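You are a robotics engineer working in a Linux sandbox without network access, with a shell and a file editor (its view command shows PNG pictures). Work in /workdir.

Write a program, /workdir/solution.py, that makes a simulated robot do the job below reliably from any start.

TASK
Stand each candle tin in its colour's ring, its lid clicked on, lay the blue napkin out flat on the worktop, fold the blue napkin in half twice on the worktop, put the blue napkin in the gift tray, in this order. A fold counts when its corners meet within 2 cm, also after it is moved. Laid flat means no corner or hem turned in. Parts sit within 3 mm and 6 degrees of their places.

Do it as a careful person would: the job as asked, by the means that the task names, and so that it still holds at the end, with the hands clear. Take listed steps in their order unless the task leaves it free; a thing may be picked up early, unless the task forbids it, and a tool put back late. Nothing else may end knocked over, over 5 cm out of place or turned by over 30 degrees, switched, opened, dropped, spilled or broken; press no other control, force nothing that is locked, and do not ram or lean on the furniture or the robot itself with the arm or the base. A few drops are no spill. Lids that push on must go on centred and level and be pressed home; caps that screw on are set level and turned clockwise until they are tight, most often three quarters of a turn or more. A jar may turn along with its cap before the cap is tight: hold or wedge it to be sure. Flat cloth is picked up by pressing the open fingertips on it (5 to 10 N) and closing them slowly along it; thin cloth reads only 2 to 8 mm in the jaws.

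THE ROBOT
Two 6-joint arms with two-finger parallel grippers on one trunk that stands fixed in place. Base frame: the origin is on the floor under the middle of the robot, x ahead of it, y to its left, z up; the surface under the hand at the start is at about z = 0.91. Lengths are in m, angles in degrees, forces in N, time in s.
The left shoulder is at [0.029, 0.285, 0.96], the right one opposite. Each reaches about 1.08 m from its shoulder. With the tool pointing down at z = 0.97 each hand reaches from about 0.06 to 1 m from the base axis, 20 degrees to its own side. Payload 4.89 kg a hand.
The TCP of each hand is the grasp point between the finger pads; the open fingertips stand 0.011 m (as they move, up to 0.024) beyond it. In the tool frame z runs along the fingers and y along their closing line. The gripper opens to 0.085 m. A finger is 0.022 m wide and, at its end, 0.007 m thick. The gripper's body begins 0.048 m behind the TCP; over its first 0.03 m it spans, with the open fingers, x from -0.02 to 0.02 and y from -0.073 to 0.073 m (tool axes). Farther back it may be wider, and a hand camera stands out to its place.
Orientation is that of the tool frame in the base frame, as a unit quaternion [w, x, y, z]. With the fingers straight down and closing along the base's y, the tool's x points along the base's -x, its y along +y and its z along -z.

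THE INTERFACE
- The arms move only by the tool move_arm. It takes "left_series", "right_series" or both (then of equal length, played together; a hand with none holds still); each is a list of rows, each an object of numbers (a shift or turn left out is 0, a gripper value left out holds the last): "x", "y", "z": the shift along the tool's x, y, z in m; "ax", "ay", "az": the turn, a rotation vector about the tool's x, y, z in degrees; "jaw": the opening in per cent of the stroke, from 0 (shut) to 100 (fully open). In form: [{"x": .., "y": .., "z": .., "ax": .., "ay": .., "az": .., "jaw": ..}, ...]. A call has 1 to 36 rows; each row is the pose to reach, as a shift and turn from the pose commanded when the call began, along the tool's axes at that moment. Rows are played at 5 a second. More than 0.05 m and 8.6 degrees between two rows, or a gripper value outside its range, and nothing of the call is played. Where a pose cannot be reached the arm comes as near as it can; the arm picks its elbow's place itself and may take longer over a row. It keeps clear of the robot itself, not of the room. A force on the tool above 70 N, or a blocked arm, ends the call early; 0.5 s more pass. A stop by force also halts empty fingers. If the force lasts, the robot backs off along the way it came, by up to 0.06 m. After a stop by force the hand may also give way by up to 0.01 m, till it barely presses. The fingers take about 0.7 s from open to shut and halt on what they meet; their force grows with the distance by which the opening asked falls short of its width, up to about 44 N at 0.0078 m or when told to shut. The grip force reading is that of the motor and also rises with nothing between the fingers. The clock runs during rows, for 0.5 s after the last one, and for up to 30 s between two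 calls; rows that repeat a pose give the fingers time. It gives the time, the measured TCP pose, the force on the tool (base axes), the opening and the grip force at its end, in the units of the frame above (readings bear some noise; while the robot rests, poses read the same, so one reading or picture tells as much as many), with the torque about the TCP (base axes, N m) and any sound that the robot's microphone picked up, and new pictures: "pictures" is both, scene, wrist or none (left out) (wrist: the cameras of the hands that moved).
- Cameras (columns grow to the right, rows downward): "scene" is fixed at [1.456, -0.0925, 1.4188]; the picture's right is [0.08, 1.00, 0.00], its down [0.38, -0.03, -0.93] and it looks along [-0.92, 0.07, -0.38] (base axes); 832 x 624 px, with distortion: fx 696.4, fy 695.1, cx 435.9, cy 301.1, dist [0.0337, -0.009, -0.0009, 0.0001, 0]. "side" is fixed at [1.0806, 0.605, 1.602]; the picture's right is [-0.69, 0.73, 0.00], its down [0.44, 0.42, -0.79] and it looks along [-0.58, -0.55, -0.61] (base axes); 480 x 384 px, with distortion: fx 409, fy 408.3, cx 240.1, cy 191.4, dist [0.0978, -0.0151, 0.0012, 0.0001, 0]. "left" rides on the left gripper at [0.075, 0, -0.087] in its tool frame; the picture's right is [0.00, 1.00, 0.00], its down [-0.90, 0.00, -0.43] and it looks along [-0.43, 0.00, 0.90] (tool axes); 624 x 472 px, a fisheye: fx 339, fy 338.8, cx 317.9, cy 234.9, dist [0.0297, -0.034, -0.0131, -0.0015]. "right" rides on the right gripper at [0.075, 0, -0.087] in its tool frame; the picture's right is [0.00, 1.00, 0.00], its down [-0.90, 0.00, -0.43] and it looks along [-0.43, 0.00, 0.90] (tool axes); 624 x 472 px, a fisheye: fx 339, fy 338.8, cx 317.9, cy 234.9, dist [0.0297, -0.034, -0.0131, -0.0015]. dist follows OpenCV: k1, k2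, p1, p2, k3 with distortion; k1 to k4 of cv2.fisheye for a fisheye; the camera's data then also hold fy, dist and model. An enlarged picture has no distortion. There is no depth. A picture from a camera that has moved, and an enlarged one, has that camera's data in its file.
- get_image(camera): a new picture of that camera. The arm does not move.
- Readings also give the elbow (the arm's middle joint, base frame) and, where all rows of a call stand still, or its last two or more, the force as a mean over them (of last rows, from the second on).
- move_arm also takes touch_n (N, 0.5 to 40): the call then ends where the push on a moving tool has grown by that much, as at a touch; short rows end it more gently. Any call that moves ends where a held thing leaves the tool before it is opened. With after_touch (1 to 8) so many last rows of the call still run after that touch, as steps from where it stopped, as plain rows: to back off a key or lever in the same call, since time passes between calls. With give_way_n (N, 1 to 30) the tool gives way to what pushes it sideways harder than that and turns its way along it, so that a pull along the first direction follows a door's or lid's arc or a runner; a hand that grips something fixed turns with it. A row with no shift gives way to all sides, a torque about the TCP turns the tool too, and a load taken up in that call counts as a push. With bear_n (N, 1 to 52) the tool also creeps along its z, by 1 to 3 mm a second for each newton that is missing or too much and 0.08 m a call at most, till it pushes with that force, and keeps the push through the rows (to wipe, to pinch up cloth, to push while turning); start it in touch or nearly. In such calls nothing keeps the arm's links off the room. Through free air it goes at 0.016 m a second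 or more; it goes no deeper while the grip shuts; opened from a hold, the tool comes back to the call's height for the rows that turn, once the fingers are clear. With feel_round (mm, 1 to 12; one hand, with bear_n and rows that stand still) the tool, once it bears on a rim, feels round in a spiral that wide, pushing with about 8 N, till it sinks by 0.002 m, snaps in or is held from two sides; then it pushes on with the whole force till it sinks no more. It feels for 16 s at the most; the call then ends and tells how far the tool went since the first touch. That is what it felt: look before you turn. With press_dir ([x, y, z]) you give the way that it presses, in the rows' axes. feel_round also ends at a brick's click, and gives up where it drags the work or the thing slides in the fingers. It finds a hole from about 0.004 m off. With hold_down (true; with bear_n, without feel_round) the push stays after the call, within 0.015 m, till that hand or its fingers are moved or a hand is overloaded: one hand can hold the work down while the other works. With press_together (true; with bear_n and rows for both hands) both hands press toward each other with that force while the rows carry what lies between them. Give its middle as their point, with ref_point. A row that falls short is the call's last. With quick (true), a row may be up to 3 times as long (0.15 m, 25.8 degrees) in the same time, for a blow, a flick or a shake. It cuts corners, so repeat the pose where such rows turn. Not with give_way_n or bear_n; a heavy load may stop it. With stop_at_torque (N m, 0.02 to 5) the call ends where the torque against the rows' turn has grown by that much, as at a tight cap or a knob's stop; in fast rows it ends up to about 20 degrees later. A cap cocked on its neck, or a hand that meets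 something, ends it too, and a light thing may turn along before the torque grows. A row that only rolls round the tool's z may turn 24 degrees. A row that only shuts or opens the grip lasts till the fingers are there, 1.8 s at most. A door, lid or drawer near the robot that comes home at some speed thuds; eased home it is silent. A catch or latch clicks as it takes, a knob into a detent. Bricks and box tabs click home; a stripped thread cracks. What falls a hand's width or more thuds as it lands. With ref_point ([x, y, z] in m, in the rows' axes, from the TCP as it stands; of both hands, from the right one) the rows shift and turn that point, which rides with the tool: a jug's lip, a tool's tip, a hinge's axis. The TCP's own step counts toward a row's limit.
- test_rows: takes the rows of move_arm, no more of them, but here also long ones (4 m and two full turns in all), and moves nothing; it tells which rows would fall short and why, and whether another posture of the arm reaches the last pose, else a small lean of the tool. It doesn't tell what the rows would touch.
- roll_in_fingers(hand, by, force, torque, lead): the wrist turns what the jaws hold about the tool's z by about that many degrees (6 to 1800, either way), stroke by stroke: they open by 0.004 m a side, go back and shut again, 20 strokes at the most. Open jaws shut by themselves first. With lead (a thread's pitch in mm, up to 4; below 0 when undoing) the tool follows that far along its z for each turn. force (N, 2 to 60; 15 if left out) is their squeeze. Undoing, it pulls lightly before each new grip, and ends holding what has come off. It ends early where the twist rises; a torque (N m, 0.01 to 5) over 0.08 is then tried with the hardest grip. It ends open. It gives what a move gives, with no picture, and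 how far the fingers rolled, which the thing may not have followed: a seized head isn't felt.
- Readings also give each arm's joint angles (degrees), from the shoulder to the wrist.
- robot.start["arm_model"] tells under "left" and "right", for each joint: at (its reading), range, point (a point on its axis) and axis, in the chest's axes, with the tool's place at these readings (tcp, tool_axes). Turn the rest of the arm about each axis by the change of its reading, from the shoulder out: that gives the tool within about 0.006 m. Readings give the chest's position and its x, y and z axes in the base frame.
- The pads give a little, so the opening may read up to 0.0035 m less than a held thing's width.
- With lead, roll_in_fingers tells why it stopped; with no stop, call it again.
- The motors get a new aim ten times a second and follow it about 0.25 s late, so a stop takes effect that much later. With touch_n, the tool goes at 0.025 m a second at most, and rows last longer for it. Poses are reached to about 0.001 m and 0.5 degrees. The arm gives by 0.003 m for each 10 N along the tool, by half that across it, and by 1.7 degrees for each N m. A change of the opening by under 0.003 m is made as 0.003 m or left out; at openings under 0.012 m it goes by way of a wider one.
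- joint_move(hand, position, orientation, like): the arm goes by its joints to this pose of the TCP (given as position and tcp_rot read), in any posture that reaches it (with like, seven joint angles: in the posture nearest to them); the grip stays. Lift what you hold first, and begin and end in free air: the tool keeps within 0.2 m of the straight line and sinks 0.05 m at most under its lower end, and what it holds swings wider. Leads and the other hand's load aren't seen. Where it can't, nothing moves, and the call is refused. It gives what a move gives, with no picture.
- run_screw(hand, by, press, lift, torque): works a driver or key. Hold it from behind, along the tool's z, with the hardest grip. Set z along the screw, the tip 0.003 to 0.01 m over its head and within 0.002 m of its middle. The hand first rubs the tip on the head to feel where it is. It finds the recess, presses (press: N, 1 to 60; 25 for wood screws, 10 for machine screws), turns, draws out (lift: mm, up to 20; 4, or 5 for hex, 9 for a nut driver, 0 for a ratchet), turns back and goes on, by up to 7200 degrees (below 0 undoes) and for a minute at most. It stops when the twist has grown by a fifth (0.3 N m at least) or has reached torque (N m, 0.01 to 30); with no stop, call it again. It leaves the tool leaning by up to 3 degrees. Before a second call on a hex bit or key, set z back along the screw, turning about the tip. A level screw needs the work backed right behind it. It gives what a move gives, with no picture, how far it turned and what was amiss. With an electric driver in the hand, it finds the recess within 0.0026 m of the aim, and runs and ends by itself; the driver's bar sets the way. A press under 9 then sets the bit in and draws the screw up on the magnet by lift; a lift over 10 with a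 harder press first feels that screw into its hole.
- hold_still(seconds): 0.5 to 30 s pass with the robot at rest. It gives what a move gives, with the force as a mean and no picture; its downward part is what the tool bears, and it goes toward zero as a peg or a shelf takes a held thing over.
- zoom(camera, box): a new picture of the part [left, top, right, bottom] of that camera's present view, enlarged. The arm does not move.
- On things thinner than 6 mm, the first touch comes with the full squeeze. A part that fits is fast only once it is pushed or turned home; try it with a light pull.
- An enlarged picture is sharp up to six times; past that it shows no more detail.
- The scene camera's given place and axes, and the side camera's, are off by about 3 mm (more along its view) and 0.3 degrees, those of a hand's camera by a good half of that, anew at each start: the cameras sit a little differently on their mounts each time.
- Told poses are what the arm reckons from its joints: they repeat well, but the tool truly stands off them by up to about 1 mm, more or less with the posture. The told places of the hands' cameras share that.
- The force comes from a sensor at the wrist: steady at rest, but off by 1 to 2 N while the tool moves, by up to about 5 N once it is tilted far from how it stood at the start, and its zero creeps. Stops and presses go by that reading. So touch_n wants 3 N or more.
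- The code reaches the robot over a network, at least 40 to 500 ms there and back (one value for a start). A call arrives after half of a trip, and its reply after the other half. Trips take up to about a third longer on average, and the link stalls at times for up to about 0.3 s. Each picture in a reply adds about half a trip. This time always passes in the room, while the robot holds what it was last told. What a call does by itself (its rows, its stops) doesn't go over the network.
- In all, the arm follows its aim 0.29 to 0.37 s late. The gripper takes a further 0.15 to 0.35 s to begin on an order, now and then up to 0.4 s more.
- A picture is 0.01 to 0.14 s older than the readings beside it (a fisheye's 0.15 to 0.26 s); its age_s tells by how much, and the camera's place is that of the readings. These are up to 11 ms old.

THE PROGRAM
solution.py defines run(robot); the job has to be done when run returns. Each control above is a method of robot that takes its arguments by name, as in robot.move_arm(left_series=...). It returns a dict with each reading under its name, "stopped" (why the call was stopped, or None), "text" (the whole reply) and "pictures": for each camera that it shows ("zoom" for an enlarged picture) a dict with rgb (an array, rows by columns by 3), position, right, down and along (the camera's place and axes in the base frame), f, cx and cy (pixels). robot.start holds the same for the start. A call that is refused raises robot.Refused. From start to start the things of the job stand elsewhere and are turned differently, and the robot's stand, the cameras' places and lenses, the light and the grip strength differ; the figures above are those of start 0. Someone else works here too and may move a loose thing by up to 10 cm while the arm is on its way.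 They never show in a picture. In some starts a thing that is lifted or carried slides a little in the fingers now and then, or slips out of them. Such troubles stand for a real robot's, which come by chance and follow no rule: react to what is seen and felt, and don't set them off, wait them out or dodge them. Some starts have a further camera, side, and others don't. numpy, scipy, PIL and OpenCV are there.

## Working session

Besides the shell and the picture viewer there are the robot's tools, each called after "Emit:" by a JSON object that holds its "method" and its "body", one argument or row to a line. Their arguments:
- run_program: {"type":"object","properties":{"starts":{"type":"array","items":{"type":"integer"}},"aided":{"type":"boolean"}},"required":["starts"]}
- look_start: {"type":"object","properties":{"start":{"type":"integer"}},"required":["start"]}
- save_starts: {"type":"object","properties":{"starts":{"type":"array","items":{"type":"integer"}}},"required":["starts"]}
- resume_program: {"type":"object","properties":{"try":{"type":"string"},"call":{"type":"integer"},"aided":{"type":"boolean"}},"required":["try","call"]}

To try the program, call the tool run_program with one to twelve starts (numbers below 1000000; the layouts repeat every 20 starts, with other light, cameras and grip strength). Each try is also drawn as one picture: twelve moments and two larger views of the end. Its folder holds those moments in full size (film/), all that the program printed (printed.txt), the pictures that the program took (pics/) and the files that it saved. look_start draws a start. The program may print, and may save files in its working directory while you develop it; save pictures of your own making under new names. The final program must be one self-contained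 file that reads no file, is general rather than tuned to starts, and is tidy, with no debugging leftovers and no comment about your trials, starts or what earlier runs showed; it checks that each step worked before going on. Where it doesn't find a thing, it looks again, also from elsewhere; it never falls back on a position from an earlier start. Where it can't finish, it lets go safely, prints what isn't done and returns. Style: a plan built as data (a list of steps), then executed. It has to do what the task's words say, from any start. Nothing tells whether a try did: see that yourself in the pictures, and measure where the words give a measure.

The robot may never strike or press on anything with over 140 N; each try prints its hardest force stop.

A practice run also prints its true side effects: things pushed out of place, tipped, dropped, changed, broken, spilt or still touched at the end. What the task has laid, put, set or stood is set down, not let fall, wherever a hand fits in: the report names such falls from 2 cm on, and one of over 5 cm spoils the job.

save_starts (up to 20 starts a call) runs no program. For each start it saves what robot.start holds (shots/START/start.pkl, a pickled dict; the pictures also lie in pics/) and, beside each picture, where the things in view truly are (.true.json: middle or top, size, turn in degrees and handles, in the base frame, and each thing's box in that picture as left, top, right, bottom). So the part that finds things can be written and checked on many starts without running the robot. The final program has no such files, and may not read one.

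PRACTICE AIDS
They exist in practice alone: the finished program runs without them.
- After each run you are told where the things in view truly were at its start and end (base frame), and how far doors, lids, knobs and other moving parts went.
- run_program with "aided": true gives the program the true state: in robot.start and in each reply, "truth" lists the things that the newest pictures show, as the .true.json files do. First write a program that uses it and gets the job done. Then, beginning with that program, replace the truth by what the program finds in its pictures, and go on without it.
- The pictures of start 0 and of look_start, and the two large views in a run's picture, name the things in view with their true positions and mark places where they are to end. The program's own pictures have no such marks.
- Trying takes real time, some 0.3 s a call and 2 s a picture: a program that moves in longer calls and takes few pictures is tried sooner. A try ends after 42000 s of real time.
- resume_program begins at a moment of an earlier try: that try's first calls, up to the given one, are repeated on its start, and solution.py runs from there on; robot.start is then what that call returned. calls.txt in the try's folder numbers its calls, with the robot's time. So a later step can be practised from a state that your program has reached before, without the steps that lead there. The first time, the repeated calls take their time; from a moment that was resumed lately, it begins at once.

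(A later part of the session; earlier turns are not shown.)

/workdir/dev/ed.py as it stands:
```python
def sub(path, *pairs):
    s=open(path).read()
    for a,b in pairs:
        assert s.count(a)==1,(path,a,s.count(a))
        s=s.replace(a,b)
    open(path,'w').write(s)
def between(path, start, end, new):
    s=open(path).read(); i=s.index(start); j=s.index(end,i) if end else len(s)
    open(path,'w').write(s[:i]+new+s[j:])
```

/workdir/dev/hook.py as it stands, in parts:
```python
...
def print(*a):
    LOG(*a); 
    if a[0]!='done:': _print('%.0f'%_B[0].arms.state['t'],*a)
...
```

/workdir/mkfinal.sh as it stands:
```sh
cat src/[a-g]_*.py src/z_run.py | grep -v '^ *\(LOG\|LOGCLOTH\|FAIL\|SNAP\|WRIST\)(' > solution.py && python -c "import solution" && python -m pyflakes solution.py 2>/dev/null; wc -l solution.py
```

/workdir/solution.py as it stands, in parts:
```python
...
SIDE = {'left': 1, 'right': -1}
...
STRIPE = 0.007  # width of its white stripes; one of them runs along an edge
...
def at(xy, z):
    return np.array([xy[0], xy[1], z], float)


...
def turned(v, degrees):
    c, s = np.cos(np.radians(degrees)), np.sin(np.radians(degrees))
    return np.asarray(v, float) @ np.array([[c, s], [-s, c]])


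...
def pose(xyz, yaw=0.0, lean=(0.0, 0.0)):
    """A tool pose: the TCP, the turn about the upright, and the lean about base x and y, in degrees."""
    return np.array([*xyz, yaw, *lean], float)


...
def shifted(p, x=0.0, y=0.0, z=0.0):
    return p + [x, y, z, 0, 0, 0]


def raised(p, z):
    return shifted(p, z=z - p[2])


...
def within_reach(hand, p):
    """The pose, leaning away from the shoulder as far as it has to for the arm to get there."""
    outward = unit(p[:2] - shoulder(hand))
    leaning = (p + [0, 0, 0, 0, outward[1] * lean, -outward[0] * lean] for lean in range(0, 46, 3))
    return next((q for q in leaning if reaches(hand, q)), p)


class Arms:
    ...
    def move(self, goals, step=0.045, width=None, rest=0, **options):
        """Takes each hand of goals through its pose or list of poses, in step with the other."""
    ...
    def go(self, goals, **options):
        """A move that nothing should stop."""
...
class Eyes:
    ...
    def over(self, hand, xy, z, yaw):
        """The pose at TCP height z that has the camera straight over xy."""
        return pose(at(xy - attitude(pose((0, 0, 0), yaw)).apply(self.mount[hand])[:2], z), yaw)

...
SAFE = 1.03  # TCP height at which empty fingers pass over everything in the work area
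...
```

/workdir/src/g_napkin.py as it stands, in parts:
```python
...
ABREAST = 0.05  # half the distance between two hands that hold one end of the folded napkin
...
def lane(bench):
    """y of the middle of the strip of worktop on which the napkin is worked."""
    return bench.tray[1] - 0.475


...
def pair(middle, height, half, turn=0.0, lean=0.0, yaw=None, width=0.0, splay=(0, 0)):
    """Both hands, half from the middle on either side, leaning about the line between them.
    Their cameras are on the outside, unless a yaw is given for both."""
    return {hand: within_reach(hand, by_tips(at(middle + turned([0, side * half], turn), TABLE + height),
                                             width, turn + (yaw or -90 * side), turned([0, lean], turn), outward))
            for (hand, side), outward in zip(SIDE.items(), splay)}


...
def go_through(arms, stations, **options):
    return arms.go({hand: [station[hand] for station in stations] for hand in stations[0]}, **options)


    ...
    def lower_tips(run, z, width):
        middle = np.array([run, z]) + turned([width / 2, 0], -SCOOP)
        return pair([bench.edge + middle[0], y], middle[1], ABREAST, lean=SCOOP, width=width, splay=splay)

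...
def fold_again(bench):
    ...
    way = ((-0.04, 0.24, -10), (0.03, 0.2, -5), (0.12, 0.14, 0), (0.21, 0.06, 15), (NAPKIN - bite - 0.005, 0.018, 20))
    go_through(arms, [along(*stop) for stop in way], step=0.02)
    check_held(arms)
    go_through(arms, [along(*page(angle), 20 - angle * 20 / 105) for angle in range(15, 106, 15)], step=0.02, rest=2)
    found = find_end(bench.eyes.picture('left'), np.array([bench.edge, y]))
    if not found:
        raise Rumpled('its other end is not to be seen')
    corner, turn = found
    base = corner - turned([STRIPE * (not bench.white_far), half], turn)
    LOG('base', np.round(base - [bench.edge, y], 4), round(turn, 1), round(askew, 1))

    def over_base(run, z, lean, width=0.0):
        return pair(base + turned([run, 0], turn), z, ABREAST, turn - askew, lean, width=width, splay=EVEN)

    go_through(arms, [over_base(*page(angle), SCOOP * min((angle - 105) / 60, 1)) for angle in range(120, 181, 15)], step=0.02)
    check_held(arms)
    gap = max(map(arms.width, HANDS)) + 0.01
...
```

View /workdir/v/t.jpg

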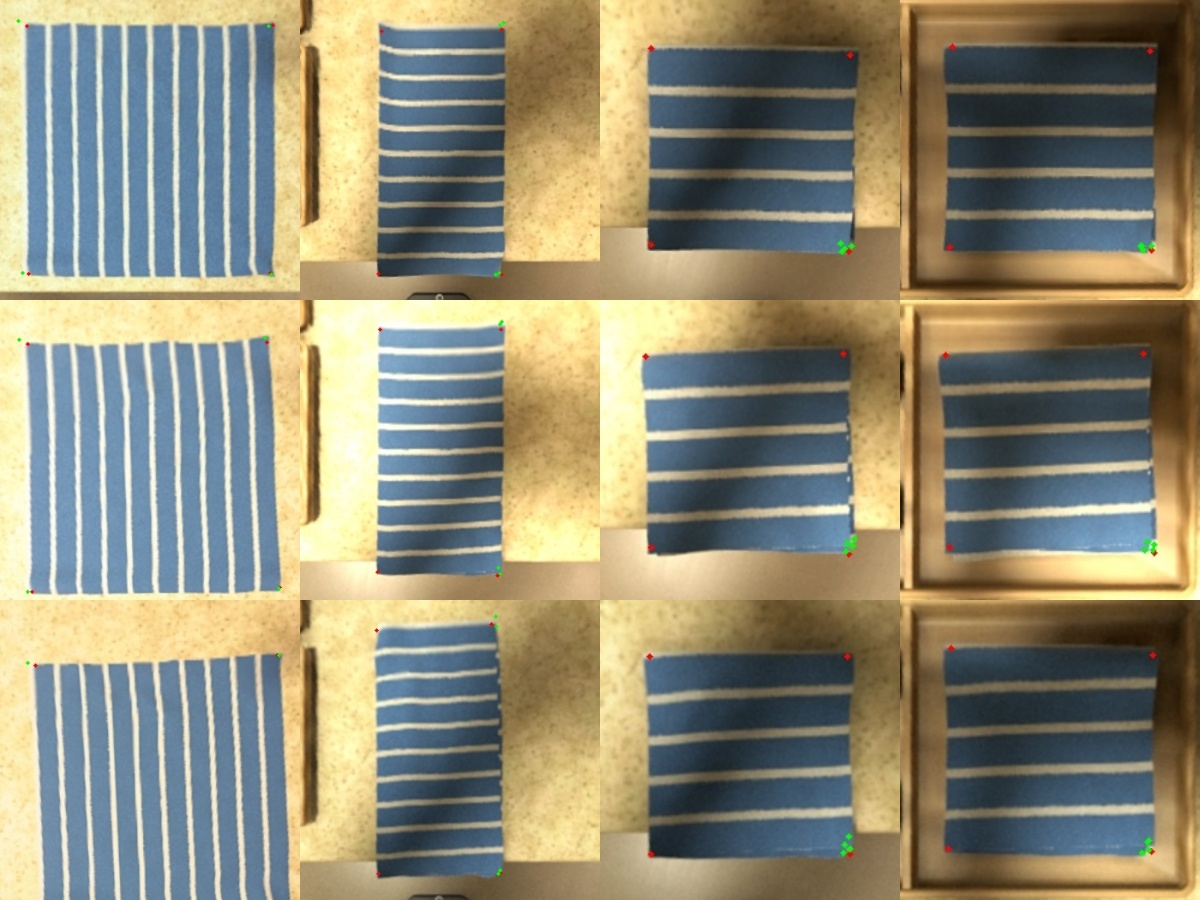

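```bash
cd /workdir && grep -h "trouble" runs/0{09,21,27}_start*/log.txt | sed 's/^[0-9]* //; s/teal\|orange\|purple\|pink/X/; s/row [0-9]*/row/' | cut -c1-130 | sort | uniq -c; cat > /tmp/p.py <<'E'
import sys; sys.path.insert(0,'dev')
from ed import *
sub('src/g_napkin.py',("turned([STRIPE * (not bench.white_far), half], turn)","turned([STRIPE * (not bench.white_far), half + 0.0035], turn)"))
E
python /tmp/p.py; ./mkfinal.sh; awk 'length>130' solution.py | wc -l; diff dev/final_028.py.txt solution.py | grep -c '^[<>]'; sed -n '/^def close_on/,/^def fetch(/p' solution.py; sed -n '/^def recover/,$p' solution.py
```

```text
      1 trouble with "the X tin stood in its ring": it is not where it was seen
      2 trouble with "the X tin stood in its ring": stopped in row (left hand): the held thing left the tool
      1 trouble with "the X tin stood in its ring": the arm did not get there
     11 trouble with "the X tin stood in its ring": the fingers did not close on it
      1 trouble with "the X tin stood in its ring": the fingers met something on the way down
      1 trouble with "the lid clicked onto the X tin": it is not where it was seen
      4 trouble with "the lid clicked onto the X tin": stopped in row (right hand): the held thing left the tool
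     10 trouble with "the lid clicked onto the X tin": the fingers did not close on it
      2 trouble with "the lid clicked onto the X tin": the fingers met something on the way down
      1 trouble with "the napkin folded twice": it does not lie neatly folded at the edge
      2 trouble with "the napkin folded twice": the arm did not get there
     25 trouble with "the napkin laid out flat": it does not lie flat yet
      1 trouble with "the napkin laid out flat": stopped in row (left hand): the held thing left the tool
      1 trouble with "the napkin laid out flat": the cloth slipped out of the fingers
      3 trouble with "the napkin laid out flat": the fingers did not take the cloth
      1 trouble with "the napkin put in the tray": the fingers did not take its end cleanly
1483 solution.py
4
196
def close_on(arms, hand, goal, shape, slack=0.004):
    """Lowers the open fingers round the thing, to within slack of the goal, and grips it."""
    arms.move({hand: goal}, step=0.01, touch_n=5)
    if arms.measured(hand)[2] > goal[2] + slack:
        raise Trouble('the fingers met something on the way down')
    arms.grip([hand], 2 * shape.radius - 0.01, rows=4)
    if not holds(arms, hand, shape):
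        raise Trouble('the fingers did not close on it')


def locate(bench, hand, disc, shape):
    """The top of the round thing under the hand. It may stand on the worktop or, a little aslant, on something else."""
    best, clearest = None, 0.3
    for rise in (0, 0.02, 0.04):
        guess = disc.top(TABLE + shape.height + rise)
        top, _, clarity = fit_circle(bench.eyes.close_up(hand, guess), guess, shape, reach=0.012, depth=0.014)
        if clarity > clearest and top[2] > TABLE + shape.height - 0.005:
            best, clearest = top, clarity
        if clearest > 0.44:
            break
    if best is None:
        raise Trouble('it is not where it was seen')
    return best


def pick(bench, hand, disc, shape):
    """Grips the round thing from above."""
    arms, opening = bench.arms, 2 * shape.radius + 0.016
    guess = disc.top(TABLE + shape.height)
    yaw, splay = grip_attitude(bench, hand, guess)
    hover = by_tips(at(guess, SAFE - 0.018), opening, yaw, splay=splay)
    bench.travel(hand, hover, width=opening)
    top = locate(bench, hand, disc, shape)
    tips = at(top, top[2] - GRIP_DEPTH[shape] + 0.011 * np.sin(np.radians(splay)))
    goal = by_tips(tips, 2 * shape.radius, yaw, splay=splay)
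    arms.go({hand: [raised(goal, SAFE - 0.015), raised(goal, max(top[2], TABLE + TIN.height) + 0.024)]})
    close_on(arms, hand, goal, shape)
    return Hold(hand, shape, arms.measured(hand)[2] - top[2] + shape.height, splay)


def carry(bench, hold, goal):
    """Takes the held thing to the goal, as low as is safe."""
    arms = bench.arms
    start = arms.aim[hold.hand]
    line = np.linspace(start[:2], goal[:2], 30)
    over_napkin = any(np.linalg.norm(line - p, axis=1).min() < 0.06 for p in bench.napkin)
    z = max(TABLE + (0.075 if over_napkin else 0.055) + hold.hang, goal[2])
    try:
        arms.go({hold.hand: [raised(start, z), raised(goal, z), goal]}, rest=1)
    finally:
        bench.last_held = hold.hand, arms.aim[hold.hand][:2]
    if not holds(arms, hold.hand, hold.shape):
        raise Trouble('it slipped out of the fingers')


def let_go(arms, hand, shape):
    arms.grip([hand], 2 * shape.radius + 0.012)
    arms.go({hand: raised(arms.aim[hand], SAFE)})


def set_down(bench, hold, xy):
    yaw, splay = grip_attitude(bench, hold.hand, xy, [hold.splay])
    goal = raised(by_tips(at(xy, TABLE), 2 * hold.shape.radius, yaw, splay=splay), TABLE + hold.hang)
    carry(bench, hold, shifted(goal, z=0.02))
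    bench.arms.move({hold.hand: shifted(goal, z=-0.008)}, step=0.005, touch_n=3)
    let_go(bench.arms, hold.hand, hold.shape)


def shared_spots(bench, step):
    """Spots on the worktop that both hands reach."""
    return np.array([(x, y) for x in np.arange(bench.edge + 0.06, bench.edge + 0.36, step)
                     for y in np.arange(bench.middle - 0.3, bench.middle + 0.25, step)
                     if (y > bench.middle - 0.17 or x < bench.edge + 0.2)
                     and all(reaches(hand, pose((x, y, SAFE)), spare=0.02) for hand in HANDS)])


def meeting_place(bench):
    """A free spot that both hands reach, as far toward the tray as may be."""
    spots = shared_spots(bench, 0.015)
    return spots[np.argmax(np.minimum(bench.room(spots), 0.065) + 0.02 * spots[:, 1] - 0.01 * spots[:, 0])]


def pick_tipped(bench, hand, xy, colour):
    """Grips the tin that lies on its side at xy; the left hand leans over its open end. None if no tin lies there."""
    arms = bench.arms
    bench.travel(hand, within_reach(hand, bench.eyes.over(hand, xy, SAFE + 0.05, 90 * (hand == 'left'))))
    found = find_tipped(bench.eyes.close_up(hand, at(xy, TABLE + 0.045), 0.07), xy, 0.05, colour, 0.001, 0.22)
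    if not found:
        return None
    xy, mouth = found
    swing = heading(xy - shoulder(hand))
    if hand == 'left':
        yaw, splay = swing + np.clip((heading(mouth) - swing) % 360 - 180, -165, 165), TIPPED
    else:
        yaw, splay = (heading(mouth) + 90) % 180 - 90, 0
    goal = by_tips(at(xy + 0.005 * mouth, TABLE + 0.017), 2 * TIN.radius, yaw, splay=splay)
    if not reaches(hand, raised(goal, SAFE)):
        raise Trouble('it lies on its side, out of reach')
    bench.travel(hand, raised(goal, SAFE), width=2 * TIN.radius + 0.014)
    close_on(arms, hand, goal, TIN, slack=0.01)
    bench.discs = [disc for disc in bench.discs if apart(disc.seen, xy) > 0.04]
    return Hold(hand, TIN, arms.measured(hand)[2] - TABLE, splay)


def stand_up(bench):
    """Gives the tin that lies in the left hand a quarter turn, and stands it where the flat hand has room behind it."""
    arms, here, choices = bench.arms, bench.arms.aim['left'], []
    for xy in shared_spots(bench, 0.03):
        yaw = heading(xy - shoulder('left')) - 140
        goal = by_tips(at(xy + turned([-0.007, 0], yaw), TABLE + 0.017), 2 * TIN.radius, yaw, splay=TIPPED - 90)
        room = bench.room(xy + turned([[run, 0] for run in np.arange(0, 0.21, 0.04)], yaw)).min()
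        if xy[1] > -0.12 and reaches('left', goal, shifted(goal, z=0.1), spare=0.02):
            choices.append((min(room, 0.06) - 0.02 * apart(xy, here) - 0.02 * xy[0], xy, goal))
    _, xy, goal = max(choices, key=lambda choice: choice[0])
    bench.last_held = 'left', xy
    arms.go({'right': pose((0.5, -0.55, 1.15)), 'left': within_reach('left', raised(here, SAFE + 0.03))}, step=0.03)
    arms.go({'left': raised(goal, SAFE + 0.03)}, step=0.03, rest=1)
    arms.move({'left': shifted(goal, z=-0.008)}, step=0.005, touch_n=4)
    if arms.measured('left')[2] > goal[2] + 0.012:
        raise Trouble('the hand met something on the way down')
    let_go(arms, 'left', TIN)
    bench.next_up = disc_at(xy)


def right_if_tipped(bench, colour):
    """Looks whether the tin lies on its side near where it was last held and, if so, stands it up."""
    hand, xy = bench.last_held
    found = find_tipped(bench.look_over(hand, xy), xy, 0.2, colour, 0.002, 0.08)
    standing = any(colour_of(disc.shade) == colour for disc in bench.discs)
    if standing or not found or not bench.is_loose(disc_at(found[0])):
        return
    xy = found[0]
    if not reaches('left', pose(at(xy, SAFE)), spare=0.12):
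        hold, xy = pick_tipped(bench, 'right', xy, colour), meeting_place(bench)
        if not hold:
            return
        set_down(bench, hold, xy)
    if pick_tipped(bench, 'left', xy, colour):
        stand_up(bench)


def fetch(bench, shape, wanted):
def recover(bench):
    """Puts down whatever is held, lifts the hands clear and forgets where the loose things were."""
    arms = bench.arms
    for hand in HANDS:
        if (holds(arms, hand, TIN) or holds(arms, hand, LID)) and arms.state[hand + '_finger_force'] > 10:
            if np.hypot(*arms.aim[hand][4:]) > 45:  # the arm has no room under a hand that lies so flat
                arms.move({hand: [raised(arms.aim[hand], SAFE + 0.05), pose(at(arms.aim[hand], SAFE + 0.05), arms.aim[hand][3])]})
            arms.move({hand: raised(arms.aim[hand], TABLE + 0.02)}, step=0.005, touch_n=4)
    holding = [hand for hand in HANDS if holds_cloth(arms, hand)]
    if any(arms.aim[hand][2] > TABLE + 0.05 for hand in holding):
        lay_down(bench, holding)
    for hand in HANDS:
        arms.grip([hand], min(arms.width(hand) + 0.02, STROKE))
    for hand in HANDS:
        if arms.aim[hand][2] < SAFE - 0.025:
            arms.move({hand: within_reach(hand, raised(arms.aim[hand], SAFE))})
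    bench.discs, bench.cloth = [], None


def run(robot):
    bench, number, tried = Bench(robot), 0, [0] * len(PLAN)
    while number < len(PLAN) and tried[number] < PLAN[number].tries:
        step = PLAN[number]
        tried[number] += 1
        try:
            step.action(bench, *step.arguments)
            print('done:', step.outcome)
            number += 1
        except (Trouble, robot.Refused) as trouble:
            print(f'trouble with "{step.outcome}": {trouble}')
            recover(bench)
            if isinstance(trouble, Rumpled):
                number = PLAN.index(LAY_FLAT)
    for step in PLAN[number:]:
        print('NOT DONE:', step.outcome)
```

```bash
cd /workdir && python - <<'E'
import re,glob,numpy as np
# would the 'seen standing' guard have blocked any real righting in run 031?
T={300:(.605,.537),304:(.705,.537),312:(.655,.437),318:(.555,.587),321:(.655,.537),327:(.605,.537)}; n=0
for s,t in T.items():
    L=open(f'runs/031_start{s}/log.txt').read().split('\n')
    for i,l in enumerate(L):
        m=re.match(r'\d+   q(\d+) (\w+)',l)
        if m and 'discs' in L[i-1] and float(L[i+1].split()[-3])>.1:
            n+=1
            for c,x,y in re.findall(r'(\w+)\(([-\d.]+),([-\d.]+)\)',L[i-1]):
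                x,y=float(x)-t[0],float(y)-t[1]
                if c==m.group(2) and not (abs(abs(x)-.048)<.015 and abs(abs(y)-.037)<.016) and y<.1 and x+.148<(.42 if y<-.32 else .25): print(s,m.groups(),round(x,3),round(y,3),L[i+1])
print(n,'looks')
E
awk 'length>125{print FILENAME": "length": "$0}' src/*.py | grep -v LOG
```

```text
327 ('35', 'orange') -0.015 -0.327 201   tipped [ 0.608 -0.006] 160 0.18 0.15 0.26
327 ('37', 'orange') -0.015 -0.327 228   tipped [ 0.604 -0.008] 160 0.17 0.15 0.38
327 ('39', 'orange') -0.015 -0.327 257   tipped [ 0.606 -0.006] 155 0.18 0.18 0.34
30 looks
src/g_napkin.py: 130:     return (cloth.blunt.max() < form.blunt and cloth.bulge < form.bulge and np.abs(cloth.sides[:2] - cloth.sides[2:]).max() < 0.02
src/g_napkin.py: 145:     arms.go({hand: [within_reach(hand, p) for p in (shifted(arms.aim[hand], z=0.04), shifted(raised(arms.aim[hand], SAFE), y=0.06 * SIDE[hand]))]
src/g_napkin.py: 131:     for place in ((x, y, height), (bench.edge + 0.08 + 0.7 * height, lane(bench), height), (bench.edge + 0.08, lane(bench), 0.04)):
src/g_napkin.py: 132:     go_through(arms, [pair([min(end + x, bench.edge + 0.32), y], z, half, lean=lean, splay=splay) for x, z, lean in way], step=0.03)
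src/g_napkin.py: 134:         drooping = over.max() > 0.022 and abs(cloth.sides[2] - form.short) < form.slack and cloth.area > 0.75 * form.long * form.short
src/g_napkin.py: 126:     go_through(arms, [pair([bench.edge + 0.05, y], 0.16, half, lean=-20, width=0.06, splay=splay) for half in (0.17, ABREAST)]
src/g_napkin.py: 127:     go_through(arms, [over_base(*page(angle), SCOOP * min((angle - 105) / 60, 1)) for angle in range(120, 181, 15)], step=0.02)
src/z_run.py: 130:                 arms.move({hand: [raised(arms.aim[hand], SAFE + 0.05), pose(at(arms.aim[hand], SAFE + 0.05), arms.aim[hand][3])]})
```

```bash
cd /workdir && cat > /tmp/p.py <<'E'
import sys; sys.path.insert(0,'dev')
from ed import *
sub('src/g_napkin.py',
('''    return (cloth.blunt.max() < form.blunt and cloth.bulge < form.bulge and np.abs(cloth.sides[:2] - cloth.sides[2:]).max() < 0.02
''','''    return (cloth.blunt.max() < form.blunt and cloth.bulge < form.bulge
            and np.abs(cloth.sides[:2] - cloth.sides[2:]).max() < 0.02
'''),
('''    arms.go({hand: [within_reach(hand, p) for p in (shifted(arms.aim[hand], z=0.04), shifted(raised(arms.aim[hand], SAFE), y=0.06 * SIDE[hand]))]
             for hand in hands})''','''    arms.go({hand: [within_reach(hand, shifted(arms.aim[hand], z=0.04)),
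                    within_reach(hand, shifted(raised(arms.aim[hand], SAFE), y=0.06 * SIDE[hand]))] for hand in hands})'''),
('''    for place in ((x, y, height), (bench.edge + 0.08 + 0.7 * height, lane(bench), height), (bench.edge + 0.08, lane(bench), 0.04)):
''','''    end = bench.edge + 0.08
    for place in ((x, y, height), (end + 0.7 * height, lane(bench), height), (end, lane(bench), 0.04)):
'''),
('''lean=lean, splay=splay) for x, z, lean in way], step=0.03)''','''lean=lean, splay=splay)
                      for x, z, lean in way], step=0.03)'''),
('''        drooping = over.max() > 0.022 and abs(cloth.sides[2] - form.short) < form.slack and cloth.area > 0.75 * form.long * form.short
''','''        drooping = (over.max() > 0.022 and abs(cloth.sides[2] - form.short) < form.slack
                    and cloth.area > 0.75 * form.long * form.short)
'''),
('''    go_through(arms, [pair([bench.edge + 0.05, y], 0.16, half, lean=-20, width=0.06, splay=splay) for half in (0.17, ABREAST)]
               + [lower_tips(-0.045, 0.03, 0.06)], width=0.06)''','''    above = [pair([bench.edge + 0.05, y], 0.16, half, lean=-20, width=0.06, splay=splay) for half in (0.17, ABREAST)]
    go_through(arms, above + [lower_tips(-0.045, 0.03, 0.06)], width=0.06)'''),
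('''SCOOP * min((angle - 105) / 60, 1)) for angle in range(120, 181, 15)], step=0.02)''','''SCOOP * min((angle - 105) / 60, 1))
                      for angle in range(120, 181, 15)], step=0.02)'''))
sub('src/z_run.py',('''                arms.move({hand: [raised(arms.aim[hand], SAFE + 0.05), pose(at(arms.aim[hand], SAFE + 0.05), arms.aim[hand][3])]})
''','''                high = raised(arms.aim[hand], SAFE + 0.05)
                arms.move({hand: [high, pose(high[:3], high[3])]})
'''))
E
python /tmp/p.py && ./mkfinal.sh && grep -n "LOG\|FAIL\|SNAP\|WRIST\|open(\|truth" solution.py; cp solution.py dev/final_032.py.txt; rm -rf dev/src032; cp -r src dev/src032; python - <<'E'
import ast,builtins,symtable
s=open('/workdir/solution.py').read(); t=ast.parse(s)
top={n.id for x in t.body if isinstance(x,ast.Assign) for n in ast.walk(x) if isinstance(n,ast.Name) and isinstance(n.ctx,ast.Store)}|{x.name for x in t.body if isinstance(x,(ast.FunctionDef,ast.ClassDef))}
used={n.id for n in ast.walk(t) if isinstance(n,ast.Name) and isinstance(n.ctx,ast.Load)}
print('unused top-level',top-used)
import sys; sys.path.insert(0,'/workdir'); import solution
def walk(tb):
    for y in tb.get_symbols():
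        if y.is_global() and y.is_referenced() and not hasattr(solution,y.get_name()) and not hasattr(builtins,y.get_name()): print('undefined',tb.get_name(),y.get_name())
    for c in tb.get_children(): walk(c)
walk(symtable.symtable(s,'s','exec'))
for f in ast.walk(t):
    if isinstance(f,ast.FunctionDef):
        st={n.id for n in ast.walk(f) if isinstance(n,ast.Name) and isinstance(n.ctx,ast.Store)}|{a.arg for a in f.args.args}; ld={n.id for n in ast.walk(f) if isinstance(n,ast.Name) and isinstance(n.ctx,ast.Load)}
        if st-ld-{'_'}: print('unused local',f.name,st-ld-{'_'})
E
```

```text
1489 solution.py
unused top-level set()
undefined top self
undefined top z
undefined top ray
```

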